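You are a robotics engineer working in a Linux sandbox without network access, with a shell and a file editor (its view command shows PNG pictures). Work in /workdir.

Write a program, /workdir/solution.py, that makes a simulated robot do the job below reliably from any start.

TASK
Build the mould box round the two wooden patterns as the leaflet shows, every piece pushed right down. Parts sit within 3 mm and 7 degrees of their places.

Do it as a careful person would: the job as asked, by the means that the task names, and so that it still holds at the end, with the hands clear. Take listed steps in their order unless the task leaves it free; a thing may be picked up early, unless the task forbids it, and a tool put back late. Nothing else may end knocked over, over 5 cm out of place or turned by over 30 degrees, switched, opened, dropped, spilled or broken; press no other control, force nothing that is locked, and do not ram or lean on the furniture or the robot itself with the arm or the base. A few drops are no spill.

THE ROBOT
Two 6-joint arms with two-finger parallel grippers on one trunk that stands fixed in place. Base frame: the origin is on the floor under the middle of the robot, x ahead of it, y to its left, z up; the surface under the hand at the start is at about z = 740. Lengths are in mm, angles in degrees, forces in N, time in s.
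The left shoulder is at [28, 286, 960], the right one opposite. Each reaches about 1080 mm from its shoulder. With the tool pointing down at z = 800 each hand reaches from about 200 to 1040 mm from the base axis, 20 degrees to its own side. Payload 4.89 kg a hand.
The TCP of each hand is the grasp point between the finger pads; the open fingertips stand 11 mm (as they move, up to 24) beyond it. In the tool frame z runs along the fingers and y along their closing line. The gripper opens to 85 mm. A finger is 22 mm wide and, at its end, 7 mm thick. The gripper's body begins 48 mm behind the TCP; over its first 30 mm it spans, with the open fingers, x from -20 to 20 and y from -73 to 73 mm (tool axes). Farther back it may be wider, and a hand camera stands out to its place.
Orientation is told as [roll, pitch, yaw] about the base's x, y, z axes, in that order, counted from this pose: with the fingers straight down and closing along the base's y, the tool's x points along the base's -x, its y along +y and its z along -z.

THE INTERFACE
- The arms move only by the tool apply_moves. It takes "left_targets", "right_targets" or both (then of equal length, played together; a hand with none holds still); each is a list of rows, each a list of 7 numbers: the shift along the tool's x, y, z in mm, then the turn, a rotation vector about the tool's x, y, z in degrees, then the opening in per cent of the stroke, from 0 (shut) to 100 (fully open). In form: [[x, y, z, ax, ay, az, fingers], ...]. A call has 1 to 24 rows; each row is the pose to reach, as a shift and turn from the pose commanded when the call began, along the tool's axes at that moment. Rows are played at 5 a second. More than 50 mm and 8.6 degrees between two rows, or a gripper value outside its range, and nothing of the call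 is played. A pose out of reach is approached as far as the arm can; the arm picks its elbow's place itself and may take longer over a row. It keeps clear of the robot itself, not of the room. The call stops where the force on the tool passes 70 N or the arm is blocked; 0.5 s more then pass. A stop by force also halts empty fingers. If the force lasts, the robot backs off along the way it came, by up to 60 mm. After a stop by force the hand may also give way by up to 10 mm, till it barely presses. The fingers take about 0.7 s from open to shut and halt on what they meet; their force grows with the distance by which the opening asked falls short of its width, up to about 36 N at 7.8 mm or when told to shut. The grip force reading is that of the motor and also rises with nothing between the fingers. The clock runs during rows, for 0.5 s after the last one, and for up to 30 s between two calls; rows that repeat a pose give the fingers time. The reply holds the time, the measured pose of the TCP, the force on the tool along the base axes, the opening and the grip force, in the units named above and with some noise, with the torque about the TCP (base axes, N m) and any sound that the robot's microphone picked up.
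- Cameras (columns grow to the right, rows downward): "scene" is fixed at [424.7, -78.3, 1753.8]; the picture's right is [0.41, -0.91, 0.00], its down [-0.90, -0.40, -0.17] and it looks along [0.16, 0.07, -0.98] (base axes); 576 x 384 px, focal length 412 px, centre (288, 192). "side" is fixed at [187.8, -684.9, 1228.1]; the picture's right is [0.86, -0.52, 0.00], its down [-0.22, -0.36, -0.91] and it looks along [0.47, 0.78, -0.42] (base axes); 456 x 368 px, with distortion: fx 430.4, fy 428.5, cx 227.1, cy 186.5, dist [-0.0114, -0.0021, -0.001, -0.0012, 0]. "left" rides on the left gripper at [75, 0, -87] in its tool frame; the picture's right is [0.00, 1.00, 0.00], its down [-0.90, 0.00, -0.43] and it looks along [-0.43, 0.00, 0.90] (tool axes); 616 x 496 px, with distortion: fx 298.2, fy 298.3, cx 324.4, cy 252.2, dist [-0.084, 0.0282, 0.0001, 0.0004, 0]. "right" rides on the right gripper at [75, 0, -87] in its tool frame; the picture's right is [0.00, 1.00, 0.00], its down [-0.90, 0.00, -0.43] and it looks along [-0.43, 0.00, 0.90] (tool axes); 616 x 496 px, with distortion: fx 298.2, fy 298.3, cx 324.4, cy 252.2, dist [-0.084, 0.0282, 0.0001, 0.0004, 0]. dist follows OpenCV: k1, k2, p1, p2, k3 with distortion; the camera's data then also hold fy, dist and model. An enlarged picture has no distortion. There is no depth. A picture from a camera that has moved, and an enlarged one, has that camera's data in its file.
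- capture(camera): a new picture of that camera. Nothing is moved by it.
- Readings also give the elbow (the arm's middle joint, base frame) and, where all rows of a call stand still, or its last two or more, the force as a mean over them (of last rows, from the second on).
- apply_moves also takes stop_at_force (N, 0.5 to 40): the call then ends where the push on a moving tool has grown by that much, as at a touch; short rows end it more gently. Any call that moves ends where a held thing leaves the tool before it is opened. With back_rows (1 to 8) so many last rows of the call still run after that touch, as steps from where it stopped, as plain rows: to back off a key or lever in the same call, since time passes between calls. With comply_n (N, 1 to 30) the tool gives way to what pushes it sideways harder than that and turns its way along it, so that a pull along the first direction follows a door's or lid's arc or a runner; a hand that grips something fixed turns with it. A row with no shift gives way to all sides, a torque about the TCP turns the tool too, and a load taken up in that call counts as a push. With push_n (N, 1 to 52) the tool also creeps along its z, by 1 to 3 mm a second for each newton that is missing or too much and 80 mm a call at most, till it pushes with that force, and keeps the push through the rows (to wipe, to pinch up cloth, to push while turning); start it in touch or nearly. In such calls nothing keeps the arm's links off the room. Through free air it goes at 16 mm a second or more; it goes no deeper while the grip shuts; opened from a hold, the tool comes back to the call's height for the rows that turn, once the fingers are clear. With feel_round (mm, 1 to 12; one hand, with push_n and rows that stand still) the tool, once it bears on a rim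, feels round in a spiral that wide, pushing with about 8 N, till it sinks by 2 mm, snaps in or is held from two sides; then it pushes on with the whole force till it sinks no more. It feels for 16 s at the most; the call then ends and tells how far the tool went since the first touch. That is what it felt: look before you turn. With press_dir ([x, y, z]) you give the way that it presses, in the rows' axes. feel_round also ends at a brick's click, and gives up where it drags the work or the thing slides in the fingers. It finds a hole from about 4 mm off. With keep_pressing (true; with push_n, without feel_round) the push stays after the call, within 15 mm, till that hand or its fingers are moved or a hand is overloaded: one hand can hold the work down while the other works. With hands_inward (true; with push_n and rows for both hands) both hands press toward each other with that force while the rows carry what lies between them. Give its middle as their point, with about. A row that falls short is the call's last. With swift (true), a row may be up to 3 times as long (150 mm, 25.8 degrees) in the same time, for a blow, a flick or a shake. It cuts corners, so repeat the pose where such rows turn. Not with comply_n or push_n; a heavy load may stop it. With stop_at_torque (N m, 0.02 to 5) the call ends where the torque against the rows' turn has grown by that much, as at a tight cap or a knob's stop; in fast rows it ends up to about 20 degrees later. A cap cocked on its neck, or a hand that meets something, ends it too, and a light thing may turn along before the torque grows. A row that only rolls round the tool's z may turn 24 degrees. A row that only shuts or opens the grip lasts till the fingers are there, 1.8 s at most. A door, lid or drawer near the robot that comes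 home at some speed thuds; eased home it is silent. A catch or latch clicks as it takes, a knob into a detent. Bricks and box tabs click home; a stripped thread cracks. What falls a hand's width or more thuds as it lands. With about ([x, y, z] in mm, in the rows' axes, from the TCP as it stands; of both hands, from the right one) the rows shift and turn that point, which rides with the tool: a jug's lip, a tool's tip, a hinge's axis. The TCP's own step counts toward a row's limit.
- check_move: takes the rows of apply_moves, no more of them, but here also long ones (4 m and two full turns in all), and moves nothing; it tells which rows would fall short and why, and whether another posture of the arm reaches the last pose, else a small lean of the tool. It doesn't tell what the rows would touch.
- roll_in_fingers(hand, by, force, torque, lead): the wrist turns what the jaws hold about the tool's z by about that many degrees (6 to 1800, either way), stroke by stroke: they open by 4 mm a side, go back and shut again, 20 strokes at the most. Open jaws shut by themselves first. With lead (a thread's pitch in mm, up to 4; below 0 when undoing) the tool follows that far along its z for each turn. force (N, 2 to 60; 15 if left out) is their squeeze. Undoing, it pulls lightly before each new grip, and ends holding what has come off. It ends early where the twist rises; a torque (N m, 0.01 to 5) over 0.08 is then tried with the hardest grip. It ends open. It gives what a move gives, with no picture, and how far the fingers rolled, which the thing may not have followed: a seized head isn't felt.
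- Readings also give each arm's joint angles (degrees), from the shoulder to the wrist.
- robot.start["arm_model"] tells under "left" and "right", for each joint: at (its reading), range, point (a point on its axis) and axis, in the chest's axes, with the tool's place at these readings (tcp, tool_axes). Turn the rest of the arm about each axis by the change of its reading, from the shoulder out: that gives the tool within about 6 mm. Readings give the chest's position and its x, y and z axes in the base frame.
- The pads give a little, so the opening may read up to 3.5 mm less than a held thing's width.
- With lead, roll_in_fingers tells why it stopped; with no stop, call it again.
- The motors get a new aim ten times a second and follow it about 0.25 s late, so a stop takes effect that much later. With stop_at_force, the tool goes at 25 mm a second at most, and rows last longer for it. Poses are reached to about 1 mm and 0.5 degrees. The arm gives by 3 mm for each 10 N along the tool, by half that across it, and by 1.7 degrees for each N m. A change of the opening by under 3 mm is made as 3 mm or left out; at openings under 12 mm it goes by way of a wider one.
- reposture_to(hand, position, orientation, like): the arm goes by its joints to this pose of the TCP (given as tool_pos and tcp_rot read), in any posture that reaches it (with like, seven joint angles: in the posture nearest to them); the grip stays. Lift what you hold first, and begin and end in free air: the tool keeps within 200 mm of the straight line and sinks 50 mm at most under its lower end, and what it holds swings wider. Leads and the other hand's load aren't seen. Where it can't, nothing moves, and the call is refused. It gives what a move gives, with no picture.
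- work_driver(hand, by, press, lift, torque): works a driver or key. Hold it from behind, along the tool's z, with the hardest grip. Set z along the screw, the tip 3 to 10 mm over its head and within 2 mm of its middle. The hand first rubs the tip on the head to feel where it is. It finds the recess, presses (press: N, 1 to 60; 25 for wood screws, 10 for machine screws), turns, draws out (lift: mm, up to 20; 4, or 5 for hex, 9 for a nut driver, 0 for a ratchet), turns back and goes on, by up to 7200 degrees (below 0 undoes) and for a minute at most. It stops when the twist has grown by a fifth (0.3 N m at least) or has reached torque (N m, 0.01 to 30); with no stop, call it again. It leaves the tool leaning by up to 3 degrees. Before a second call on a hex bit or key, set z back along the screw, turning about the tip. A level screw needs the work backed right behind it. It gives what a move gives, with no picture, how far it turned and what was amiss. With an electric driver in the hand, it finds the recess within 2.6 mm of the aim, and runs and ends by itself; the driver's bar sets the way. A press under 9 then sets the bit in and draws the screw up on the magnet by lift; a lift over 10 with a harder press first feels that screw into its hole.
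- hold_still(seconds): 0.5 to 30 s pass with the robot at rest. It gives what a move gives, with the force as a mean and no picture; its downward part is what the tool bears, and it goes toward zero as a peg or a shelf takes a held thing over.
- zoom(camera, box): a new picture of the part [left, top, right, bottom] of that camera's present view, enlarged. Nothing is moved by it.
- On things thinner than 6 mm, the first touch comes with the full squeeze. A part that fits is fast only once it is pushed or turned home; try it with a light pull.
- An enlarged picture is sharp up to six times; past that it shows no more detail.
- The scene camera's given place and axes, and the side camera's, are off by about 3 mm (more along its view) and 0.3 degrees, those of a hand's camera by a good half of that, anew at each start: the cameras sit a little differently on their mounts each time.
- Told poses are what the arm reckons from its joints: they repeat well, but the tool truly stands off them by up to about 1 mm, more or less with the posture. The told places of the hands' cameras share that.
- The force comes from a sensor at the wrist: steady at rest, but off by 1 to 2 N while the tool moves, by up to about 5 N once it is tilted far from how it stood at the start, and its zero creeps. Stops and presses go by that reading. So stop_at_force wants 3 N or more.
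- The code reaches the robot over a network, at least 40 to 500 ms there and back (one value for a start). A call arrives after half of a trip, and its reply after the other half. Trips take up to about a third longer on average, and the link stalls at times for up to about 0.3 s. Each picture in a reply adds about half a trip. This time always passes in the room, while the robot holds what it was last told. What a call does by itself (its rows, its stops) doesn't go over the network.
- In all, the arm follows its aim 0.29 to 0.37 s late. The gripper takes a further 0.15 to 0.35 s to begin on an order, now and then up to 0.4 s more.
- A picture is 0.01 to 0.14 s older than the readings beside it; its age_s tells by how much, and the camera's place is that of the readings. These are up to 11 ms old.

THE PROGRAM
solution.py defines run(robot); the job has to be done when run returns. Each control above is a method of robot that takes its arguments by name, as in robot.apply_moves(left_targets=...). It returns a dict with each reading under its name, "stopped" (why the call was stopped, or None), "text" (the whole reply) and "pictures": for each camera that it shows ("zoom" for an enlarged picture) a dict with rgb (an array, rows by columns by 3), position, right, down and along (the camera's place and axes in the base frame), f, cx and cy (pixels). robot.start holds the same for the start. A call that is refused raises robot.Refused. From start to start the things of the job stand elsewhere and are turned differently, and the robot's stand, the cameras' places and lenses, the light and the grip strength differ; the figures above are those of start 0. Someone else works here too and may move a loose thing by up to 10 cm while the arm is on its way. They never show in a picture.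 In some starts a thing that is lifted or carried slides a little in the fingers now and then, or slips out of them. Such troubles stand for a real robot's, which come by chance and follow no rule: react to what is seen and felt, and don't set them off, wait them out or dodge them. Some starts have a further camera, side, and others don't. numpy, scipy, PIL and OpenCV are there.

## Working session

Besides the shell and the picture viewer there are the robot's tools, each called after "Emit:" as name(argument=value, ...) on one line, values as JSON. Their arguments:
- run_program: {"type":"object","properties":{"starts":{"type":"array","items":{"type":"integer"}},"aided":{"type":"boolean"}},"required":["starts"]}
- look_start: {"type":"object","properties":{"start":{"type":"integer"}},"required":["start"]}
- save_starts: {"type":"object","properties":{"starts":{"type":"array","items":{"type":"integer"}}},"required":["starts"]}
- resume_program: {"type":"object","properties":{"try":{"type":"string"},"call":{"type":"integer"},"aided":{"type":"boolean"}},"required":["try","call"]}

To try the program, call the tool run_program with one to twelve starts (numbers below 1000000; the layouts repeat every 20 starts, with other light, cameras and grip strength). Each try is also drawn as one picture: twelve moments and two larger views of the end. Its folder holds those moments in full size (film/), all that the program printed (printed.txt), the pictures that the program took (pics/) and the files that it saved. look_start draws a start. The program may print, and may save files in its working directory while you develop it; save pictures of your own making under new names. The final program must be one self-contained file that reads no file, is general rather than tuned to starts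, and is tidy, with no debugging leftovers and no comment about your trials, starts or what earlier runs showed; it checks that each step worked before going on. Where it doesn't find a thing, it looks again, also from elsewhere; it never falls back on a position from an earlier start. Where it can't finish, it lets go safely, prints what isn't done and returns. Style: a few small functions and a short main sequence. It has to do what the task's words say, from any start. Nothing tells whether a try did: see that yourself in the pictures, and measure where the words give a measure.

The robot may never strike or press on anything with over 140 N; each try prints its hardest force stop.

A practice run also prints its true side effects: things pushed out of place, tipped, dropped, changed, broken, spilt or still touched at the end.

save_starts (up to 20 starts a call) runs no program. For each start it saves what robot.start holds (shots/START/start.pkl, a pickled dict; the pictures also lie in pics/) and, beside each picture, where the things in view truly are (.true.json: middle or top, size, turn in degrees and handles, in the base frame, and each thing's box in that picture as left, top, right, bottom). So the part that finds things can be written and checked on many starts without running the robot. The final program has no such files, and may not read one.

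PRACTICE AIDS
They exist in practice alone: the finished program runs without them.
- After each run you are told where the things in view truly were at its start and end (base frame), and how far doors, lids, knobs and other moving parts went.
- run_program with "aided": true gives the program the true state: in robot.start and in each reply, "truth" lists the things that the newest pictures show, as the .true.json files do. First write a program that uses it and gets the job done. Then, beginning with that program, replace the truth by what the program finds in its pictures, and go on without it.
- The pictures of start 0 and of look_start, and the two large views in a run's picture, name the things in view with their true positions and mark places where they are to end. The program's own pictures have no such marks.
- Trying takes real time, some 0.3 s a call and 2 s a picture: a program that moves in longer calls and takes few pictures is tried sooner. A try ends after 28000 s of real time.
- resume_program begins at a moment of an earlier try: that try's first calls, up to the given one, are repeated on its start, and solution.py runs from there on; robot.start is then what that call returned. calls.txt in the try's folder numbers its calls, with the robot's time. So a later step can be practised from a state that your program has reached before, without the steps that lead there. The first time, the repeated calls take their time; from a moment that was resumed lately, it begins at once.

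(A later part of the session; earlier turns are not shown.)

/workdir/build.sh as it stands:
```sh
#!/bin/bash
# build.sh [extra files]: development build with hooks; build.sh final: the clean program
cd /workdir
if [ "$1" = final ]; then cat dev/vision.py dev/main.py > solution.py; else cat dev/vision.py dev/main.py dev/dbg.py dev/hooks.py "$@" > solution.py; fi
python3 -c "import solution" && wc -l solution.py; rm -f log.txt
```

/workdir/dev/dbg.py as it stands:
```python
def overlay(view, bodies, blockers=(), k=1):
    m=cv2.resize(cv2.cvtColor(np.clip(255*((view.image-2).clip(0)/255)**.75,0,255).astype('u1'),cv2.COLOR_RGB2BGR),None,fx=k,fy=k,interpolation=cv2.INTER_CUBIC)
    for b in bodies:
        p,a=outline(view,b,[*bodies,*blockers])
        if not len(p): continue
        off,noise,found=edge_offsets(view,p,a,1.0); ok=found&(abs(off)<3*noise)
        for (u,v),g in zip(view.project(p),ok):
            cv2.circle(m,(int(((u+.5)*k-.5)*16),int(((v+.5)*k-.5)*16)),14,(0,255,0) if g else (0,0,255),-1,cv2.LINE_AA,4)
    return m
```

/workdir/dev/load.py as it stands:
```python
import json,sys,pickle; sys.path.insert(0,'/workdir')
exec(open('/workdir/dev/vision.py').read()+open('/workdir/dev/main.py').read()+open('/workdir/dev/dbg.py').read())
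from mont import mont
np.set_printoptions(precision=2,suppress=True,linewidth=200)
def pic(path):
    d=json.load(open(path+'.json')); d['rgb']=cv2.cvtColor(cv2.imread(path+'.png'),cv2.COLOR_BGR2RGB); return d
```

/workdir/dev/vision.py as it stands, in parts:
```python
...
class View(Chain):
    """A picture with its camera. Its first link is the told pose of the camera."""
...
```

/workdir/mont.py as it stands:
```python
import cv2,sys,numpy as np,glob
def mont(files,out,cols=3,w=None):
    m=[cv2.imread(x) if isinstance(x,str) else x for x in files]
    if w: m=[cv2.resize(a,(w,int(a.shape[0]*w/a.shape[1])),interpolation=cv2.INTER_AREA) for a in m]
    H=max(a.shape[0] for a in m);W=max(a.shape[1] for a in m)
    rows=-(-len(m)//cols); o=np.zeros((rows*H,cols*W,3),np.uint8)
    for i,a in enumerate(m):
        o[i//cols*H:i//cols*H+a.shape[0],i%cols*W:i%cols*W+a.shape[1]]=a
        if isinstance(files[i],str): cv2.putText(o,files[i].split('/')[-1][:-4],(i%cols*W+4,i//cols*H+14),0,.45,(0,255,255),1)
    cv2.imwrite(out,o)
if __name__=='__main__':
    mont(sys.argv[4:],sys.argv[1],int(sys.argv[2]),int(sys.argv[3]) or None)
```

Emit:
run_program(starts=[100,101,102,103,104,105,106,107,108,109,110,111], aided=true)

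```text
start 100: the program ran to its end; ended at 1211 s after 632 calls; force stops 0; side effects: none; picture: runs/022_start100/film.png
truly, at the start (base frame, mm): mould box base middle [640.0, 27.0, 758.0], turned -84.0 degrees; bottle pattern middle [468.0, 259.0, 770.0], turned -3.0 degrees; skittle pattern middle [570.0, 216.0, 770.0], turned -24.0 degrees; long wall middle [661.0, 267.0, 785.0], turned -60.0 degrees; long wall middle [703.0, 290.0, 785.0], turned -60.0 degrees; cross wall middle [660.0, -202.0, 781.0], turned 35.0 degrees; cross wall middle [687.0, -240.0, 781.0], turned 35.0 degrees; cross wall middle [713.0, -278.0, 781.0], turned 35.0 degrees; hold-down bar middle [449.0, 121.0, 751.0], turned 25.0 degrees; corner lock middle [516.0, -76.0, 751.0], turned 41.0 degrees; corner lock middle [557.0, -171.0, 751.0], turned 24.0 degrees; corner lock middle [488.0, 3.0, 751.0], turned -56.0 degrees; corner lock middle [478.0, -223.0, 751.0], turned -82.0 degrees; long wall rack middle [682.0, 278.0, 751.0], turned -60.0 degrees; cross wall rack middle [687.0, -240.0, 751.0], turned -55.0 degrees
truly, at the end (base frame, mm): 
Trying again, as the skittle is no longer there.
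Trying again, as the long wall is not in the fingers.
Trying again, as the left hand was stopped on its way.
Trying again, as the long wall does not go in.
Trying again, as no long wall was found.
Trying again, as no long wall was found.
Trying again, as no long wall was found.
Trying again, as no long wall was found.
Trying again, as no long wall was found.
Trying again, as no long wall was found.
Stopped, as harness done. Not built in: long wall, cross wall, cross wall, cross wall, bar, lock, lock, lock, lock

start 101: the program ran to its end; ended at 643 s after 322 calls; force stops 0; side effects: none; picture: runs/022_start101/film.png
truly, at the start (base frame, mm): mould box base middle [543.0, 18.0, 758.0], turned 5.0 degrees; bottle pattern middle [316.0, 109.0, 770.0], turned -19.0 degrees; skittle pattern middle [376.0, 231.0, 770.0], turned -117.0 degrees; long wall middle [498.0, 258.0, 785.0], turned -105.0 degrees; long wall middle [544.0, 245.0, 785.0], turned -105.0 degrees; cross wall middle [455.0, -131.0, 781.0], turned -28.0 degrees; cross wall middle [433.0, -171.0, 781.0], turned -28.0 degrees; cross wall middle [412.0, -212.0, 781.0], turned -28.0 degrees; hold-down bar middle [317.0, -48.0, 751.0], turned -180.0 degrees; corner lock middle [565.0, -330.0, 751.0], turned 146.0 degrees; corner lock middle [452.0, -307.0, 751.0], turned -132.0 degrees; corner lock middle [563.0, -129.0, 751.0], turned -102.0 degrees; corner lock middle [358.0, -350.0, 751.0], turned -119.0 degrees; leaflet middle [808.0, 28.0, 873.0], turned -84.0 degrees; long wall rack middle [521.0, 252.0, 751.0], turned -105.0 degrees; cross wall rack middle [433.0, -171.0, 751.0], turned -118.0 degrees
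truly, at the end (base frame, mm): mould box base middle [543.0, 18.0, 758.0], turned 5.0 degrees; bottle pattern middle [474.0, 17.0, 781.0], turned 48.0 degrees; skittle pattern middle [513.0, 15.0, 796.0], turned -104.0 degrees; long wall middle [497.0, 257.0, 785.0], turned -105.0 degrees; long wall middle [562.0, 96.0, 769.0], turned -31.0 degrees; cross wall middle [455.0, -131.0, 781.0], turned -28.0 degrees; cross wall middle [433.0, -172.0, 781.0], turned -28.0 degrees; cross wall middle [412.0, -212.0, 781.0], turned -28.0 degrees; hold-down bar middle [317.0, -48.0, 751.0], turned -180.0 degrees; corner lock middle [565.0, -330.0, 751.0], turned 146.0 degrees; corner lock middle [452.0, -307.0, 751.0], turned -132.0 degrees; corner lock middle [563.0, -129.0, 751.0], turned -102.0 degrees; corner lock middle [358.0, -350.0, 751.0], turned -119.0 degrees
Trying again, as the bottle is not in the fingers.
Trying again, as no bottle was found.
Trying again, as no bottle was found.
Trying again, as no bottle was found.
Trying again, as no bottle was found.
Trying again, as no bottle was found.
Stopped, as harness done. Not built in: bottle, skittle, long wall, long wall, cross wall, cross wall, cross wall, bar, lock, lock, lock, lock

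start 102: the program ran to its end; ended at 1560 s after 957 calls; force stops 0; side effects: none; picture: runs/022_start102/film.png
truly, at the start (base frame, mm): mould box base middle [485.0, 66.0, 758.0], turned 87.0 degrees; bottle pattern middle [272.0, 252.0, 770.0], turned -49.0 degrees; skittle pattern middle [293.0, 374.0, 770.0], turned -78.0 degrees; long wall middle [416.0, 341.0, 785.0], turned -70.0 degrees; long wall middle [461.0, 358.0, 785.0], turned -70.0 degrees; cross wall middle [412.0, -169.0, 781.0], turned -1.0 degrees; cross wall middle [411.0, -215.0, 781.0], turned -1.0 degrees; cross wall middle [411.0, -261.0, 781.0], turned -1.0 degrees; hold-down bar middle [462.0, -91.0, 751.0], turned -179.0 degrees; corner lock middle [492.0, -144.0, 751.0], turned 3.0 degrees; corner lock middle [281.0, 33.0, 751.0], turned 62.0 degrees; corner lock middle [267.0, -117.0, 751.0], turned -85.0 degrees; corner lock middle [606.0, -163.0, 751.0], turned 165.0 degrees; leaflet middle [738.0, 110.0, 873.0], turned -85.0 degrees; long wall rack middle [439.0, 349.0, 751.0], turned -70.0 degrees; folding rule middle [818.0, -393.0, 757.0], turned -81.0 degrees
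truly, at the end (base frame, mm): mould box base middle [485.0, 66.0, 758.0], turned 87.0 degrees; bottle pattern middle [487.0, 96.0, 796.0], turned -83.0 degrees; skittle pattern middle [483.0, 36.0, 796.0], turned -78.0 degrees; long wall middle [452.0, 68.0, 797.0], turned -93.0 degrees; long wall middle [517.0, 64.0, 797.0], turned -93.0 degrees; cross wall middle [485.0, 66.0, 801.0], turned -3.0 degrees; cross wall middle [451.0, -26.0, 800.0], turned -3.0 degrees; cross wall middle [488.0, 126.0, 801.0], turned -4.0 degrees; hold-down bar middle [555.0, -99.0, 748.0], turned 165.0 degrees; corner lock middle [492.0, -144.0, 751.0], turned 3.0 degrees; corner lock middle [281.0, 33.0, 751.0], turned 62.0 degrees; corner lock middle [418.0, 7.0, 777.0], turned 58.0 degrees; corner lock middle [617.0, 13.0, 752.0], turned 91.0 degrees; long wall rack middle [439.0, 349.0, 751.0], turned -69.0 degrees
Trying again, as the bottle is not in the fingers.
Trying again, as the long wall is not in the fingers.
Trying again, as no long wall was found.
Trying again, as no long wall was found.
Trying again, as no long wall was found.
Trying again, as the cross wall is not in the fingers.
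Trying again, as no cross wall was found.
Trying again, as no cross wall was found.
Trying again, as no cross wall was found.
Trying again, as no cross wall was found.
Trying again, as no cross wall was found.
Trying again, as no cross wall was found.
Stopped, as harness done. Not built in: cross wall, bar, lock, lock, lock, lock

start 103: the program ran to its end; ended at 999 s after 514 calls; force stops 0; side effects: none; picture: runs/022_start103/film.png
truly, at the start (base frame, mm): mould box base middle [554.0, 129.0, 758.0], turned -87.0 degrees; bottle pattern middle [351.0, 241.0, 770.0], turned -179.0 degrees; skittle pattern middle [341.0, 321.0, 770.0], turned -7.0 degrees; long wall middle [489.0, 365.0, 785.0], turned -95.0 degrees; long wall middle [537.0, 360.0, 785.0], turned -95.0 degrees; cross wall middle [553.0, -99.0, 781.0], turned 23.0 degrees; cross wall middle [571.0, -141.0, 781.0], turned 23.0 degrees; cross wall middle [589.0, -183.0, 781.0], turned 23.0 degrees; hold-down bar middle [375.0, 100.0, 751.0], turned 25.0 degrees; corner lock middle [457.0, -230.0, 751.0], turned 0.0 degrees; corner lock middle [542.0, -17.0, 751.0], turned -142.0 degrees; corner lock middle [474.0, -137.0, 751.0], turned -83.0 degrees; corner lock middle [677.0, -196.0, 751.0], turned -91.0 degrees; cross wall rack middle [571.0, -141.0, 751.0], turned -67.0 degrees; long wall rack middle [513.0, 362.0, 751.0], turned -95.0 degrees; leaflet middle [820.0, 102.0, 873.0], turned -87.0 degrees
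truly, at the end (base frame, mm): mould box base middle [554.0, 129.0, 758.0], turned -87.0 degrees; bottle pattern middle [553.0, 159.0, 796.0], turned -165.0 degrees; skittle pattern middle [556.0, 99.0, 796.0], turned 78.0 degrees; long wall middle [589.0, 131.0, 797.0], turned -87.0 degrees; long wall middle [498.0, 104.0, 769.0], turned -83.0 degrees; cross wall middle [412.0, 10.0, 743.0], turned 166.0 degrees; cross wall middle [444.0, -95.0, 743.0], turned -113.0 degrees; cross wall middle [589.0, -183.0, 781.0], turned 23.0 degrees; hold-down bar middle [375.0, 100.0, 751.0], turned 25.0 degrees; corner lock middle [457.0, -230.0, 751.0], turned 0.0 degrees; corner lock middle [542.0, -17.0, 751.0], turned -142.0 degrees; corner lock middle [481.0, -143.0, 751.0], turned -81.0 degrees; corner lock middle [677.0, -196.0, 751.0], turned -91.0 degrees; long wall rack middle [513.0, 362.0, 751.0], turned -95.0 degrees
Trying again, as the skittle is not in the fingers.
Trying again, as the long wall is not in the fingers.
Trying again, as the long wall is not in the fingers.
Trying again, as no long wall was found.
Trying again, as no long wall was found.
Trying again, as no long wall was found.
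Trying again, as no long wall was found.
Trying again, as no long wall was found.
Stopped, as harness done. Not built in: long wall, cross wall, cross wall, cross wall, bar, lock, lock, lock, lock

start 104: the program ran to its end; ended at 726 s after 415 calls; force stops 0; side effects: none; picture: runs/022_start104/film.png
truly, at the start (base frame, mm): mould box base middle [482.0, 98.0, 758.0], turned 13.0 degrees; bottle pattern middle [265.0, 333.0, 770.0], turned -81.0 degrees; skittle pattern middle [346.0, 369.0, 770.0], turned -118.0 degrees; long wall middle [523.0, 318.0, 785.0], turned -77.0 degrees; long wall middle [570.0, 329.0, 785.0], turned -77.0 degrees; cross wall middle [530.0, -134.0, 781.0], turned 3.0 degrees; cross wall middle [532.0, -180.0, 781.0], turned 3.0 degrees; cross wall middle [534.0, -226.0, 781.0], turned 3.0 degrees; hold-down bar middle [357.0, -116.0, 751.0], turned 110.0 degrees; corner lock middle [491.0, -51.0, 751.0], turned -108.0 degrees; corner lock middle [278.0, 110.0, 751.0], turned 120.0 degrees; corner lock middle [451.0, -283.0, 751.0], turned 8.0 degrees; corner lock middle [444.0, -64.0, 751.0], turned 168.0 degrees; cross wall rack middle [532.0, -180.0, 751.0], turned -87.0 degrees; long wall rack middle [546.0, 324.0, 751.0], turned -77.0 degrees; leaflet middle [808.0, 32.0, 873.0], turned -83.0 degrees
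truly, at the end (base frame, mm): mould box base middle [482.0, 98.0, 758.0], turned 13.0 degrees; bottle pattern middle [265.0, 353.0, 755.0], turned 146.0 degrees; skittle pattern middle [347.0, 369.0, 770.0], turned -118.0 degrees; long wall middle [519.0, 317.0, 785.0], turned -77.0 degrees; long wall middle [554.0, 250.0, 795.0], turned -72.0 degrees; cross wall middle [535.0, 69.0, 774.0], turned 91.0 degrees; cross wall middle [444.0, -161.0, 743.0], turned -51.0 degrees; cross wall middle [443.0, -162.0, 749.0], turned 28.0 degrees; hold-down bar middle [506.0, 148.0, 774.0], turned 7.0 degrees; corner lock middle [491.0, -51.0, 751.0], turned -108.0 degrees; corner lock middle [278.0, 110.0, 751.0], turned 120.0 degrees; corner lock middle [451.0, -283.0, 751.0], turned 8.0 degrees; corner lock middle [444.0, -64.0, 751.0], turned 168.0 degrees; long wall rack middle [546.0, 323.0, 751.0], turned -77.0 degrees
Trying again, as the bottle is not in the fingers.
Trying again, as no bottle was found.
Trying again, as no bottle was found.
Trying again, as no bottle was found.
Trying again, as no bottle was found.
Trying again, as no bottle was found.
Stopped, as harness done. Not built in: bottle, skittle, long wall, long wall, cross wall, cross wall, cross wall, bar, lock, lock, lock, lock

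start 105: the program ran to its end; ended at 659 s after 382 calls; force stops 0; side effects: none; picture: runs/022_start105/film.png
truly, at the start (base frame, mm): mould box base middle [605.0, -9.0, 758.0], turned -5.0 degrees; bottle pattern middle [415.0, 150.0, 770.0], turned 86.0 degrees; skittle pattern middle [454.0, 279.0, 770.0], turned -103.0 degrees; long wall middle [545.0, 229.0, 785.0], turned -102.0 degrees; long wall middle [592.0, 219.0, 785.0], turned -102.0 degrees; cross wall middle [492.0, -168.0, 781.0], turned 1.0 degrees; cross wall middle [493.0, -214.0, 781.0], turned 1.0 degrees; cross wall middle [494.0, -260.0, 781.0], turned 1.0 degrees; hold-down bar middle [390.0, 37.0, 751.0], turned 176.0 degrees; corner lock middle [477.0, 185.0, 751.0], turned -23.0 degrees; corner lock middle [489.0, -375.0, 751.0], turned 108.0 degrees; corner lock middle [445.0, -70.0, 751.0], turned 38.0 degrees; corner lock middle [629.0, -333.0, 751.0], turned 169.0 degrees; long wall rack middle [568.0, 224.0, 751.0], turned -102.0 degrees; cross wall rack middle [493.0, -214.0, 751.0], turned -89.0 degrees; folding rule middle [956.0, -442.0, 757.0], turned -79.0 degrees
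truly, at the end (base frame, mm): mould box base middle [605.0, -9.0, 758.0], turned -5.0 degrees; bottle pattern middle [575.0, -6.0, 796.0], turned 79.0 degrees; skittle pattern middle [635.0, -14.0, 796.0], turned -112.0 degrees; long wall middle [643.0, -38.0, 840.0], turned -12.0 degrees; long wall middle [662.0, 23.0, 845.0], turned -12.0 degrees; cross wall middle [589.0, -129.0, 757.0], turned -91.0 degrees; cross wall middle [702.0, -12.0, 888.0], turned 67.0 degrees; cross wall middle [677.0, 4.0, 929.0], turned 93.0 degrees; hold-down bar middle [580.0, 24.0, 789.0], turned 168.0 degrees; corner lock middle [477.0, 185.0, 751.0], turned -23.0 degrees; corner lock middle [489.0, -375.0, 751.0], turned 108.0 degrees; corner lock middle [445.0, -70.0, 751.0], turned 38.0 degrees; corner lock middle [584.0, -316.0, 752.0], turned 130.0 degrees
Trying again, as the cross wall is not in the fingers.
Trying again, as the box is not to be seen.
Trying again, as the box is not to be seen.
Trying again, as the box is not to be seen.
Trying again, as the box is not to be seen.
Trying again, as the box is not to be seen.
Stopped, as harness done. Not built in: cross wall, cross wall, cross wall, bar, lock, lock, lock, lock

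start 106: the program ran to its end; ended at 455 s after 276 calls; force stops 0; side effects: mb cross0 is still touched; picture: runs/022_start106/film.png
truly, at the start (base frame, mm): mould box base middle [646.0, 7.0, 758.0], turned -104.0 degrees; bottle pattern middle [549.0, 274.0, 770.0], turned -2.0 degrees; skittle pattern middle [570.0, 353.0, 770.0], turned 55.0 degrees; long wall middle [673.0, 318.0, 785.0], turned -112.0 degrees; long wall middle [717.0, 300.0, 785.0], turned -112.0 degrees; cross wall middle [631.0, -186.0, 781.0], turned -18.0 degrees; cross wall middle [617.0, -230.0, 781.0], turned -18.0 degrees; cross wall middle [603.0, -274.0, 781.0], turned -18.0 degrees; hold-down bar middle [478.0, 58.0, 751.0], turned -70.0 degrees; corner lock middle [490.0, -306.0, 751.0], turned -105.0 degrees; corner lock middle [789.0, -241.0, 751.0], turned 89.0 degrees; corner lock middle [438.0, -107.0, 751.0], turned -85.0 degrees; corner lock middle [859.0, -191.0, 751.0], turned -17.0 degrees; cross wall rack middle [617.0, -230.0, 751.0], turned -108.0 degrees; long wall rack middle [695.0, 309.0, 751.0], turned -112.0 degrees; leaflet middle [924.0, 71.0, 873.0], turned -81.0 degrees
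truly, at the end (base frame, mm): mould box base middle [646.0, 7.0, 758.0], turned -104.0 degrees; bottle pattern middle [653.0, 36.0, 796.0], turned 13.0 degrees; skittle pattern middle [639.0, -23.0, 796.0], turned 61.0 degrees; long wall middle [615.0, 15.0, 797.0], turned -104.0 degrees; long wall middle [678.0, -1.0, 797.0], turned -104.0 degrees; cross wall middle [630.0, -51.0, 864.0], turned -14.0 degrees; cross wall middle [646.0, 7.0, 801.0], turned -14.0 degrees; cross wall middle [661.0, 65.0, 801.0], turned -14.0 degrees; hold-down bar middle [478.0, 58.0, 751.0], turned -70.0 degrees; corner lock middle [490.0, -306.0, 751.0], turned -105.0 degrees; corner lock middle [789.0, -241.0, 751.0], turned 89.0 degrees; corner lock middle [438.0, -107.0, 751.0], turned -85.0 degrees; corner lock middle [859.0, -191.0, 751.0], turned -17.0 degrees; cross wall rack middle [617.0, -230.0, 751.0], turned -108.0 degrees; leaflet middle [924.0, 71.0, 873.0], turned -81.0 degrees; long wall rack middle [695.0, 309.0, 751.0], turned -113.0 degrees
Trying again, as the bottle is not in the fingers.
solution.py", line 1029, in g
    try: r = f(*a, **k)
             ~^^^^^^^^^
  File "solution.py", line 910, in insert
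    arm.play(arm.route(shifted(goal, z=height() - 1)), stop_at_force=20)
    ~~~~~~~~^^^^^^^^^^^^^^^^^^^^^^^^^^^^^^^^^^^^^^^^^^^^^^^^^^^^^^^^^^^^
  File "solution.py", line 1088, in _p
    _DROP[0] -= len(poses)
TypeError: unsupported operand type(s) for -=: 'NoneType' and 'int'

start 107: the program ran to its end; ended at 1014 s after 649 calls; force stops 0; side effects: none; picture: runs/022_start107/film.png
truly, at the start (base frame, mm): mould box base middle [568.0, -99.0, 758.0], turned -96.0 degrees; bottle pattern middle [513.0, 84.0, 770.0], turned -53.0 degrees; skittle pattern middle [419.0, 78.0, 770.0], turned 50.0 degrees; long wall middle [639.0, 146.0, 785.0], turned -85.0 degrees; long wall middle [686.0, 151.0, 785.0], turned -85.0 degrees; cross wall middle [508.0, -292.0, 781.0], turned -22.0 degrees; cross wall middle [492.0, -335.0, 781.0], turned -22.0 degrees; cross wall middle [475.0, -377.0, 781.0], turned -22.0 degrees; hold-down bar middle [701.0, -235.0, 751.0], turned -120.0 degrees; corner lock middle [443.0, -83.0, 751.0], turned 82.0 degrees; corner lock middle [423.0, -3.0, 751.0], turned -112.0 degrees; corner lock middle [370.0, -371.0, 751.0], turned 176.0 degrees; corner lock middle [577.0, -355.0, 751.0], turned -103.0 degrees; long wall rack middle [662.0, 149.0, 751.0], turned -85.0 degrees; cross wall rack middle [492.0, -335.0, 751.0], turned -112.0 degrees; leaflet middle [897.0, -57.0, 873.0], turned -90.0 degrees
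truly, at the end (base frame, mm): mould box base middle [568.0, -99.0, 758.0], turned -96.0 degrees; bottle pattern middle [571.0, -69.0, 796.0], turned -57.0 degrees; skittle pattern middle [565.0, -128.0, 796.0], turned 26.0 degrees; long wall middle [601.0, -102.0, 797.0], turned -96.0 degrees; long wall middle [536.0, -96.0, 797.0], turned -96.0 degrees; cross wall middle [568.0, -99.0, 801.0], turned -6.0 degrees; cross wall middle [551.0, -247.0, 757.0], turned -23.0 degrees; cross wall middle [574.0, -39.0, 801.0], turned -6.0 degrees; hold-down bar middle [698.0, -234.0, 751.0], turned -123.0 degrees; corner lock middle [443.0, -83.0, 751.0], turned 82.0 degrees; corner lock middle [423.0, -3.0, 751.0], turned -112.0 degrees; corner lock middle [370.0, -371.0, 751.0], turned 176.0 degrees; corner lock middle [599.0, -122.0, 835.0], turned -96.0 degrees; cross wall rack middle [492.0, -335.0, 751.0], turned -112.0 degrees
Trying again, as the cross wall is not in the fingers.
Trying again, as the cross wall is not in the fingers.
Trying again, as no cross wall was found.
Trying again, as no cross wall was found.
Trying again, as no cross wall was found.
Trying again, as no cross wall was found.
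Trying again, as no cross wall was found.
Trying again, as no cross wall was found.
Stopped, as harness done. Not built in: cross wall, bar, lock, lock, lock, lock

start 108: the program ran to its end; ended at 1018 s after 608 calls; force stops 0; side effects: none; picture: runs/022_start108/film.png
truly, at the start (base frame, mm): mould box base middle [601.0, 57.0, 758.0], turned 50.0 degrees; bottle pattern middle [367.0, 232.0, 770.0], turned 31.0 degrees; skittle pattern middle [439.0, 213.0, 770.0], turned -1.0 degrees; long wall middle [595.0, 327.0, 785.0], turned -79.0 degrees; long wall middle [642.0, 336.0, 785.0], turned -79.0 degrees; cross wall middle [719.0, -141.0, 781.0], turned -1.0 degrees; cross wall middle [718.0, -187.0, 781.0], turned -1.0 degrees; cross wall middle [717.0, -233.0, 781.0], turned -1.0 degrees; hold-down bar middle [392.0, 9.0, 751.0], turned -120.0 degrees; corner lock middle [348.0, 160.0, 751.0], turned 20.0 degrees; corner lock middle [429.0, -294.0, 751.0], turned 179.0 degrees; corner lock middle [370.0, -101.0, 751.0], turned 178.0 degrees; corner lock middle [613.0, -125.0, 751.0], turned 34.0 degrees; long wall rack middle [619.0, 331.0, 751.0], turned -79.0 degrees; cross wall rack middle [718.0, -187.0, 751.0], turned -91.0 degrees; leaflet middle [876.0, 92.0, 873.0], turned -85.0 degrees
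truly, at the end (base frame, mm): mould box base middle [601.0, 57.0, 758.0], turned 50.0 degrees; bottle pattern middle [621.0, 80.0, 796.0], turned 35.0 degrees; skittle pattern middle [582.0, 34.0, 796.0], turned 27.0 degrees; long wall middle [577.0, 78.0, 797.0], turned 50.0 degrees; long wall middle [626.0, 36.0, 797.0], turned 50.0 degrees; cross wall middle [640.0, 103.0, 801.0], turned -40.0 degrees; cross wall middle [563.0, 12.0, 801.0], turned 140.0 degrees; cross wall middle [602.0, 57.0, 801.0], turned -40.0 degrees; hold-down bar middle [602.0, 57.0, 837.0], turned -130.0 degrees; corner lock middle [616.0, 124.0, 835.0], turned -40.0 degrees; corner lock middle [665.0, 82.0, 835.0], turned 49.0 degrees; corner lock middle [550.0, 183.0, 752.0], turned 46.0 degrees; corner lock middle [528.0, -151.0, 751.0], turned -28.0 degrees
Trying again, as the cross wall is not in the fingers.
Trying again, as the cross wall is not in the fingers.
Trying again, as the bar is not in the fingers.
Trying again, as the lock is not in the fingers.
Trying again, as the lock is not in the fingers.
Stopped, as harness done. Not built in: lock, lock

start 109: the program ran to its end; ended at 706 s after 327 calls; force stops 0; side effects: none; picture: runs/022_start109/film.png
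truly, at the start (base frame, mm): mould box base middle [538.0, -7.0, 758.0], turned -83.0 degrees; bottle pattern middle [540.0, 160.0, 770.0], turned 44.0 degrees; skittle pattern middle [333.0, 268.0, 770.0], turned -48.0 degrees; long wall middle [489.0, 275.0, 785.0], turned -70.0 degrees; long wall middle [534.0, 292.0, 785.0], turned -70.0 degrees; cross wall middle [529.0, -196.0, 781.0], turned -27.0 degrees; cross wall middle [508.0, -237.0, 781.0], turned -27.0 degrees; cross wall middle [487.0, -278.0, 781.0], turned -27.0 degrees; hold-down bar middle [351.0, 105.0, 751.0], turned 76.0 degrees; corner lock middle [392.0, -75.0, 751.0], turned -136.0 degrees; corner lock middle [404.0, -231.0, 751.0], turned 6.0 degrees; corner lock middle [691.0, -36.0, 751.0], turned -66.0 degrees; corner lock middle [722.0, -334.0, 751.0], turned -9.0 degrees; cross wall rack middle [508.0, -237.0, 751.0], turned -117.0 degrees; long wall rack middle [512.0, 284.0, 751.0], turned -70.0 degrees; leaflet middle [850.0, 43.0, 873.0], turned -86.0 degrees
truly, at the end (base frame, mm): mould box base middle [538.0, -7.0, 758.0], turned -83.0 degrees; bottle pattern middle [524.0, -40.0, 780.0], turned -8.0 degrees; skittle pattern middle [409.0, 324.0, 755.0], turned -52.0 degrees; long wall middle [490.0, 276.0, 785.0], turned -70.0 degrees; long wall middle [426.0, -57.0, 761.0], turned -156.0 degrees; cross wall middle [376.0, 8.0, 743.0], turned -150.0 degrees; cross wall middle [508.0, -238.0, 781.0], turned -27.0 degrees; cross wall middle [487.0, -279.0, 781.0], turned -27.0 degrees; hold-down bar middle [350.0, 106.0, 751.0], turned 74.0 degrees; corner lock middle [338.0, -90.0, 751.0], turned -147.0 degrees; corner lock middle [404.0, -231.0, 751.0], turned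 6.0 degrees; corner lock middle [691.0, -36.0, 751.0], turned -66.0 degrees; corner lock middle [722.0, -334.0, 751.0], turned -9.0 degrees
Trying again, as the bottle is not in the fingers.
Trying again, as the bottle is not in the fingers.
Trying again, as no bottle was found.
Trying again, as no bottle was found.
Trying again, as no bottle was found.
Trying again, as no bottle was found.
Stopped, as harness done. Not built in: bottle, skittle, long wall, long wall, cross wall, cross wall, cross wall, bar, lock, lock, lock, lock

start 110: the program ran to its end; ended at 650 s after 324 calls; force stops 0; side effects: mb bottle on the floor; mb skittle on the floor; picture: runs/022_start110/film.png
truly, at the start (base frame, mm): mould box base middle [525.0, 17.0, 758.0], turned -95.0 degrees; bottle pattern middle [460.0, 192.0, 770.0], turned -90.0 degrees; skittle pattern middle [452.0, 258.0, 770.0], turned -160.0 degrees; long wall middle [570.0, 250.0, 785.0], turned -78.0 degrees; long wall middle [617.0, 260.0, 785.0], turned -78.0 degrees; cross wall middle [607.0, -219.0, 781.0], turned -16.0 degrees; cross wall middle [594.0, -264.0, 781.0], turned -16.0 degrees; cross wall middle [581.0, -308.0, 781.0], turned -16.0 degrees; hold-down bar middle [375.0, 115.0, 751.0], turned 55.0 degrees; corner lock middle [549.0, -157.0, 751.0], turned -7.0 degrees; corner lock middle [436.0, -134.0, 751.0], turned -105.0 degrees; corner lock middle [457.0, -330.0, 751.0], turned 52.0 degrees; corner lock middle [304.0, -105.0, 751.0], turned -166.0 degrees; cross wall rack middle [594.0, -264.0, 751.0], turned -106.0 degrees; long wall rack middle [593.0, 255.0, 751.0], turned -78.0 degrees; leaflet middle [828.0, -9.0, 873.0], turned -93.0 degrees
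truly, at the end (base frame, mm): mould box base middle [525.0, 17.0, 758.0], turned -95.0 degrees; bottle pattern middle [539.0, 276.0, 30.0], turned 159.0 degrees; skittle pattern middle [163.0, -197.0, 15.0], turned 136.0 degrees; long wall middle [463.0, 30.0, 769.0], turned -100.0 degrees; long wall middle [469.0, -112.0, 759.0], turned -7.0 degrees; cross wall middle [607.0, -219.0, 781.0], turned -15.0 degrees; cross wall middle [594.0, -263.0, 781.0], turned -16.0 degrees; cross wall middle [580.0, -307.0, 781.0], turned -15.0 degrees; hold-down bar middle [375.0, 115.0, 751.0], turned 55.0 degrees; corner lock middle [536.0, -199.0, 751.0], turned 93.0 degrees; corner lock middle [441.0, -161.0, 751.0], turned -99.0 degrees; corner lock middle [457.0, -330.0, 751.0], turned 52.0 degrees; corner lock middle [304.0, -105.0, 751.0], turned -166.0 degrees
Trying again, as the bottle is not in the fingers.
Trying again, as no bottle was found.
Trying again, as no bottle was found.
Trying again, as no bottle was found.
Trying again, as no bottle was found.
Trying again, as no bottle was found.
Stopped, as harness done. Not built in: bottle, skittle, long wall, long wall, cross wall, cross wall, cross wall, bar, lock, lock, lock, lock

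start 111: the program ran to its end; ended at 1451 s after 628 calls; force stops 0; side effects: none; picture: runs/022_start111/film.png
truly, at the start (base frame, mm): mould box base middle [508.0, 57.0, 758.0], turned -76.0 degrees; bottle pattern middle [317.0, 270.0, 770.0], turned 91.0 degrees; skittle pattern middle [371.0, 223.0, 770.0], turned 0.0 degrees; long wall middle [464.0, 291.0, 785.0], turned -93.0 degrees; long wall middle [511.0, 288.0, 785.0], turned -93.0 degrees; cross wall middle [502.0, -148.0, 781.0], turned -23.0 degrees; cross wall middle [485.0, -190.0, 781.0], turned -23.0 degrees; cross wall middle [467.0, -233.0, 781.0], turned -23.0 degrees; hold-down bar middle [325.0, -25.0, 751.0], turned -68.0 degrees; corner lock middle [348.0, 160.0, 751.0], turned -14.0 degrees; corner lock middle [348.0, -218.0, 751.0], turned -14.0 degrees; corner lock middle [321.0, -131.0, 751.0], turned -34.0 degrees; corner lock middle [334.0, -290.0, 751.0], turned 159.0 degrees; long wall rack middle [488.0, 290.0, 751.0], turned -93.0 degrees; cross wall rack middle [485.0, -190.0, 751.0], turned -113.0 degrees; leaflet middle [807.0, 94.0, 873.0], turned -99.0 degrees
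truly, at the end (base frame, mm): mould box base middle [508.0, 57.0, 758.0], turned -76.0 degrees; bottle pattern middle [501.0, 85.0, 796.0], turned 105.0 degrees; skittle pattern middle [516.0, 27.0, 796.0], turned -152.0 degrees; long wall middle [495.0, 189.0, 768.0], turned -112.0 degrees; long wall middle [536.0, 63.0, 797.0], turned -76.0 degrees; cross wall middle [501.0, -145.0, 781.0], turned -23.0 degrees; cross wall middle [484.0, 50.0, 830.0], turned 14.0 degrees; cross wall middle [467.0, -233.0, 781.0], turned -23.0 degrees; hold-down bar middle [325.0, -25.0, 751.0], turned -68.0 degrees; corner lock middle [340.0, 159.0, 751.0], turned -16.0 degrees; corner lock middle [348.0, -218.0, 751.0], turned -14.0 degrees; corner lock middle [321.0, -131.0, 751.0], turned -34.0 degrees; corner lock middle [334.0, -290.0, 751.0], turned 159.0 degrees; long wall rack middle [488.0, 290.0, 751.0], turned -93.0 degrees
Trying again, as the bottle is no longer there.
Trying again, as the skittle is not in the fingers.
Trying again, as the long wall is not in the fingers.
Trying again, as the long wall is not in the fingers.
Trying again, as no long wall was found.
Trying again, as no long wall was found.
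Trying again, as no long wall was found.
Trying again, as no long wall was found.
Trying again, as no long wall was found.
Stopped, as harness done. Not built in: long wall, cross wall, cross wall, cross wall, bar, lock, lock, lock, lock
```

```bash
cd /workdir && cat >> dev/drop.py <<'E'
_run2 = run
def run(robot):
    _run2(robot); raise SystemError('practice harness')
E
sed -i 's/^        _DROP\[0\] -= len(poses)/            return False\n        _DROP[0] -= len(poses)/' dev/drop.py; ./build.sh final; python3 dev/sum.py 022 | grep -v "was found\|took dbg\|hold \[\|NOTE first\|not to be seen\|not in the fingers" | sed "s/'size': \[[^]]*\], //; s/NOTE //; s/'//g; s/\.0\b//g" | cut -c1-150; ls runs/022*/fall*.pkl | wc -l
```

```text
987 solution.py
## 022_start100 [632 1339s] end feels loll loll loll loll max off 1.09
     [51 67s] TROUBLE in pick the skittle is no longer there | skittle
     [115 162s] dropped at [674. 32.1 957.4] | long wall
     [120 167s] truth [{centre: [660, 14, 801], yaw: -83, tilt: 28, foot_top_z: [764, 837]}] | long wall
     [162 236s] TROUBLE in fetch the left hand was stopped on its way | long wall
     [165 246s] -- put_back | long wall
     [209 481s] TROUBLE in insert the long wall does not go in | long wall
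     [228 551s long wall insert again, off 17.96
     [556 1226s] TROUBLE in add the long wall could not be put in | long wall
     [580 1265s] dropped at [640.8 27.7 956.95] | long wall
     [587 1275s] truth [] | long wall
     [604 1299s] dropped at [634.3 87.3 958.25] | long wall
     [610 1306s] truth [] | long wall
     [627 1333s] dropped at [646.1 -31.7 957.6] | long wall
     [632 1339s] truth [] | long wall
## 022_start101 [322 648s] end feels  max off 0
     [23 33s] dropped at [481. 53.45 948.8 ] | bottle
     [28 39s] truth [{centre: [474, 17, 781], yaw: 48, tilt: 93, foot_top_z: [758, 803]}] | bottle
     [229 469s] TROUBLE in add the bottle could not be put in | bottle
     [253 515s] dropped at [514.45 16.3 947.65] | bottle
     [260 530s] truth [] | bottle
     [277 563s] dropped at [546.2 51.55 956.7 ] | bottle
     [282 572s] truth [] | bottle
     [297 605s] dropped at [498.55 259.7 956.7 ] | bottle
     [302 613s] truth [] | bottle
     [317 639s] dropped at [ 453.95 -130.3 957.65] | bottle
     [322 648s] truth [] | bottle
## 022_start102 [957 1601s] end feels crll crll max off 1.2
     [402 739s] -- hand_over | long wall
     [495 986s] dropped at [458.25 6.15 958.3 ] | cross wall
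     [500 996s] truth [{centre: [451, -25, 800], yaw: -5, tilt: 16, foot_top_z: [766, 835]}] | cross wall
     [887 1504s] TROUBLE in add the cross wall could not be put in | cross wall
     [906 1535s] dropped at [472.1 -4.5 915.65] | cross wall
     [911 1543s] truth [] | cross wall
     [928 1567s] dropped at [465.15 73.35 917.5 ] | cross wall
     [934 1575s] truth [] | cross wall
     [952 1595s] dropped at [550.5 -57.1 916.8] | cross wall
     [957 1601s] truth [] | cross wall
## 022_start103 [514 1021s] end feels  max off 0.78
     [61 83s] dropped at [375.95 286.5 948.5 ] | skittle
     [66 90s] truth [{centre: [432, 386, 755], yaw: 161, tilt: 98, foot_top_z: [727, 782]}] | skittle
     [101 135s] -- hand_over | skittle
     [154 225s] dropped at [537.3 358.85 957.2 ] | long wall
     [159 231s] truth [] | long wall
     [218 375s] dropped at [521.4 127.7 956.8] | long wall
     [223 382s] truth [{centre: [498, 104, 769], yaw: -83, tilt: 90, foot_top_z: [766, 772]}] | long wall
     [468 943s] TROUBLE in add the long wall could not be put in | long wall
     [487 977s] dropped at [555.2 130.35 957.25] | long wall
     [492 986s] truth [] | long wall
     [509 1012s] dropped at [559.1 47.45 957.85] | long wall
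     [514 1021s] truth [] | long wall
## 022_start104 [415 789s] end feels  max off 0
     [221 426s] TROUBLE in add the bottle could not be put in | bottle
     [248 488s] -- put_back | bottle
     [279 575s] -- put_back | bottle
     [303 628s] dropped at [539.15 269.95 957.35] | bottle
     [308 634s] truth [] | bottle
     [325 664s] dropped at [481. 98.2 958.25] | bottle
     [330 673s] truth [] | bottle
     [347 699s] dropped at [534.4 -42.35 956.95] | bottle
     [352 707s] truth [] | bottle
     [369 731s] dropped at [ 502.9 -142.15 957.55] | bottle
     [374 736s] truth [] | bottle
     [391 767s] dropped at [479.6 99.75 915.7 ] | bottle
     [397 774s] truth [{centre: [265, 353, 755], yaw: 146, tilt: 93, foot_top_z: [733, 776]}] | bottle
## 022_start105 [382 715s] end feels  max off 0.98
     [169 279s] dropped at [604.8 -8.2 957.1] | cross wall
     [175 288s] truth [{centre: [607, -8, 866], yaw: 83, tilt: 8, foot_top_z: [825, 907]}] | cross wall
     [219 399s] -- put_back | cross wall
     [248 468s] TROUBLE in add the cross wall could not be put in | cross wall
     [268 507s] dropped at [547.6 0.2 957.25] | cross wall
     [273 516s] truth [{centre: [550, 7, 864], yaw: 85, tilt: 10, foot_top_z: [821, 907]}] | cross wall
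     [303 571s] dropped at [ 492.2 -167. 957.7] | cross wall
     [308 581s] truth [{centre: [589, -129, 757], yaw: -91, tilt: 89, foot_top_z: [740, 775]}] | cross wall
     [340 634s] dropped at [605.9 -6.2 915.85] | cross wall
     [345 644s] truth [{centre: [699, -14, 888], yaw: 70, tilt: 45, foot_top_z: [859, 917]}, {centre: [668, -2, 928. | cross wall
     [377 708s] dropped at [575.75 -88.65 917.25] | cross wall
     [382 715s] truth [] | cross wall
## 022_start106 [276 557s] end feels crll max off 0.94
     [276 557s] dropped at [632.85 -51.25 916.3 ] | cross wall
     TypeError: unsupported operand type(s) for -=: NoneType and int | cross wall
## 022_start107 [649 1054s] end feels crll max off 0.96
     [176 267s] dropped at [567.15 -98.3 917.45] | cross wall
     [183 278s] truth [{centre: [566, -99, 855], yaw: -6, tilt: 6, foot_top_z: [815, 895]}] | cross wall
     [244 428s] dropped at [ 547.9 -130.1 957.75] | cross wall
     [249 435s] truth [{centre: [551, -247, 757], yaw: -23, tilt: 114, foot_top_z: [740, 775]}] | cross wall
     [603 974s] TROUBLE in add the cross wall could not be put in | cross wall
     [622 1008s] dropped at [ 667.9 -201.65 916. ] | cross wall
     [627 1015s] truth [] | cross wall
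     [644 1044s] dropped at [602.95 -65.4 916.8 ] | cross wall
     [649 1054s] truth [] | cross wall
## 022_start108 [608 1229s] end feels crll max off 0.94
     [216 422s] dropped at [640.9 101.5 963.05] | cross wall
     [223 435s] truth [{centre: [644, 100, 863], yaw: -40, tilt: 9, foot_top_z: [821, 905]}] | cross wall
     [284 571s] dropped at [647.7 -96.45 957.7 ] | cross wall
     [289 581s] truth [{centre: [610, -149, 743], yaw: -128, tilt: 90, foot_top_z: [740, 746]}] | cross wall
     [323 632s] -- hand_over | cross wall
     [384 773s] dropped at [600.1 56.2 915.8] | bar
     [392 786s] truth [{centre: [601, 57, 837], yaw: -131, tilt: 0, foot_top_z: [826, 848]}] | bar
     [451 905s] dropped at [ 482.4 -211.05 916.3 ] | lock
     [456 914s] truth [{centre: [438, -278, 752], yaw: 129, tilt: 90, foot_top_z: [740, 764]}] | lock
     [490 968s] -- hand_over | lock
     [544 1115s] dropped at [613.1 126.05 916.3 ] | lock
     [549 1123s] truth [{centre: [550, 183, 752], yaw: 46, tilt: 90, foot_top_z: [740, 764]}] | lock
## 022_start109 [327 646s] end feels  max off 0
     [44 73s] dropped at [533.05 23.55 947.95] | bottle
     [49 80s] truth [{centre: [520, -36, 780], yaw: -39, tilt: 95, foot_top_z: [759, 802]}] | bottle
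     [210 433s] TROUBLE in add the bottle could not be put in | bottle
     [227 467s] dropped at [332.25 267.9 948.6 ] | bottle
     [232 475s] truth [] | bottle
     [247 504s] dropped at [534.6 292.05 956.9 ] | bottle
     [252 514s] truth [] | bottle
     [269 549s] dropped at [505.5 -10.1 957.8] | bottle
     [274 560s] truth [{centre: [523, -37, 780], yaw: -16, tilt: 95, foot_top_z: [758, 802]}] | bottle
     [307 613s] dropped at [538.8 -6.2 957.45] | bottle
     [312 620s] truth [{centre: [524, -40, 780], yaw: -8, tilt: 95, foot_top_z: [758, 802]}] | bottle
## 022_start110 [324 698s] end feels  max off 0
     [21 29s] dropped at [457.1 191.5 949.1] | bottle
     [26 35s] truth [{centre: [539, 276, 30], yaw: 159, tilt: 0, foot_top_z: [0, 60]}] | bottle
     [227 528s] TROUBLE in add the bottle could not be put in | bottle
     [246 557s] dropped at [461.65 212.95 949. ] | bottle
     [251 567s] truth [] | bottle
     [268 597s] dropped at [567.55 57.8 956.9 ] | bottle
     [273 607s] truth [] | bottle
     [295 653s] dropped at [492.2 21. 956.8] | bottle
     [302 664s] truth [] | bottle
     [319 691s] dropped at [ 572.55 -260.3 957.6 ] | bottle
     [324 698s] truth [] | bottle
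## 022_start111 [628 1384s] end feels  max off 0.72
     [14 17s] TROUBLE in pick the bottle is no longer there | bottle
     [77 126s] dropped at [413.7 164.95 948. ] | skittle
     [82 132s] truth [{centre: [367, 117, 755], yaw: -153, tilt: 98, foot_top_z: [730, 779]}] | skittle
     [116 190s] -- hand_over | skittle
     [177 314s] dropped at [539.8 64.7 956.9] | long wall
     [184 327s] truth [{centre: [540, 64, 803], yaw: -76, tilt: 0, foot_top_z: [764, 842]}] | long wall
     [244 467s] dropped at [471.4 147.35 957.1 ] | long wall
     [249 477s] truth [{centre: [496, 189, 768], yaw: -112, tilt: 89, foot_top_z: [762, 774]}] | long wall
     [576 1291s] TROUBLE in add the long wall could not be put in | long wall
     [600 1339s] dropped at [510.1 55.8 956.6] | long wall
     [608 1352s] truth [] | long wall
     [623 1376s] dropped at [ 501.75 -147.8 957.2 ] | long wall
     [628 1384s] truth [] | long wall
24
```

Emit:
run_program(starts=[31])

```text
start 31: the program ran to its end; ended at 394 s after 211 calls; force stops 0; side effects: none; picture: runs/023_start31/film.png
truly, at the start (base frame, mm): mould box base middle [508.0, 57.0, 758.0], turned -76.0 degrees; bottle pattern middle [317.0, 270.0, 770.0], turned 91.0 degrees; skittle pattern middle [371.0, 223.0, 770.0], turned 0.0 degrees; long wall middle [464.0, 291.0, 785.0], turned -93.0 degrees; long wall middle [511.0, 288.0, 785.0], turned -93.0 degrees; cross wall middle [502.0, -148.0, 781.0], turned -23.0 degrees; cross wall middle [485.0, -190.0, 781.0], turned -23.0 degrees; cross wall middle [467.0, -233.0, 781.0], turned -23.0 degrees; hold-down bar middle [325.0, -25.0, 751.0], turned -68.0 degrees; corner lock middle [348.0, 160.0, 751.0], turned -14.0 degrees; corner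 lock middle [348.0, -218.0, 751.0], turned -14.0 degrees; corner lock middle [321.0, -131.0, 751.0], turned -34.0 degrees; corner lock middle [334.0, -290.0, 751.0], turned 159.0 degrees; leaflet middle [807.0, 94.0, 873.0], turned -99.0 degrees; long wall rack middle [488.0, 290.0, 751.0], turned -93.0 degrees; folding rule middle [813.0, -425.0, 757.0], turned -87.0 degrees
truly, at the end (base frame, mm): mould box base middle [508.0, 57.0, 758.0], turned -76.0 degrees; bottle pattern middle [452.0, 83.0, 780.0], turned 100.0 degrees; skittle pattern middle [371.0, 223.0, 770.0], turned 0.0 degrees; long wall middle [464.0, 291.0, 785.0], turned -93.0 degrees; long wall middle [511.0, 288.0, 785.0], turned -93.0 degrees; cross wall middle [502.0, -148.0, 781.0], turned -23.0 degrees; cross wall middle [485.0, -190.0, 781.0], turned -23.0 degrees; cross wall middle [467.0, -233.0, 781.0], turned -23.0 degrees; hold-down bar middle [325.0, -25.0, 751.0], turned -68.0 degrees; corner lock middle [348.0, 160.0, 751.0], turned -14.0 degrees; corner lock middle [348.0, -218.0, 751.0], turned -14.0 degrees; corner lock middle [321.0, -131.0, 751.0], turned -34.0 degrees; corner lock middle [334.0, -290.0, 751.0], turned 159.0 degrees; long wall rack middle [488.0, 290.0, 751.0], turned -93.0 degrees
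Trying again, as the bottle is not in the fingers.
Trying again, as no bottle was found.
Trying again, as no bottle was found.
Trying again, as no bottle was found.
Trying again, as no bottle was found.
Trying again, as no bottle was found.
Stopped, as the bottle could not be put in. Not built in: bottle, skittle, long wall, long wall, cross wall, cross wall, cross wall, bar, lock, lock, lock, lock
```

```bash
cd /workdir && mkdir -p falls && for f in runs/022*/fall*.pkl; do cp $f falls/$(echo $f | sed 's/runs.022_start//; s/\/fall//'); done; cat > dev/t_fall0.py <<'E'
exec(open('/workdir/dev/load.py').read())
import glob
ims=[]
for f in sorted(glob.glob('falls/*.pkl')):
    d=pickle.load(open(f,'rb'))
    if not d['views']: continue
    v=View(d['views'][0][0]); m=overlay(v,[]); t=d['new'][0]
    cv2.putText(m,f[6:-4]+' '+d['kind']+' %d %d'%(t['centre'][2],t['tilt']),(5,30),0,1,(0,255,255),2); ims.append(m)
mont(ims,'/tmp/m.jpg',6,300)
E
python3 dev/t_fall0.py; grep -n "left the tool" -B6 runs/023_start31/calls.txt | cut -c1-150 | tail -8
```

```text
(no output)
```

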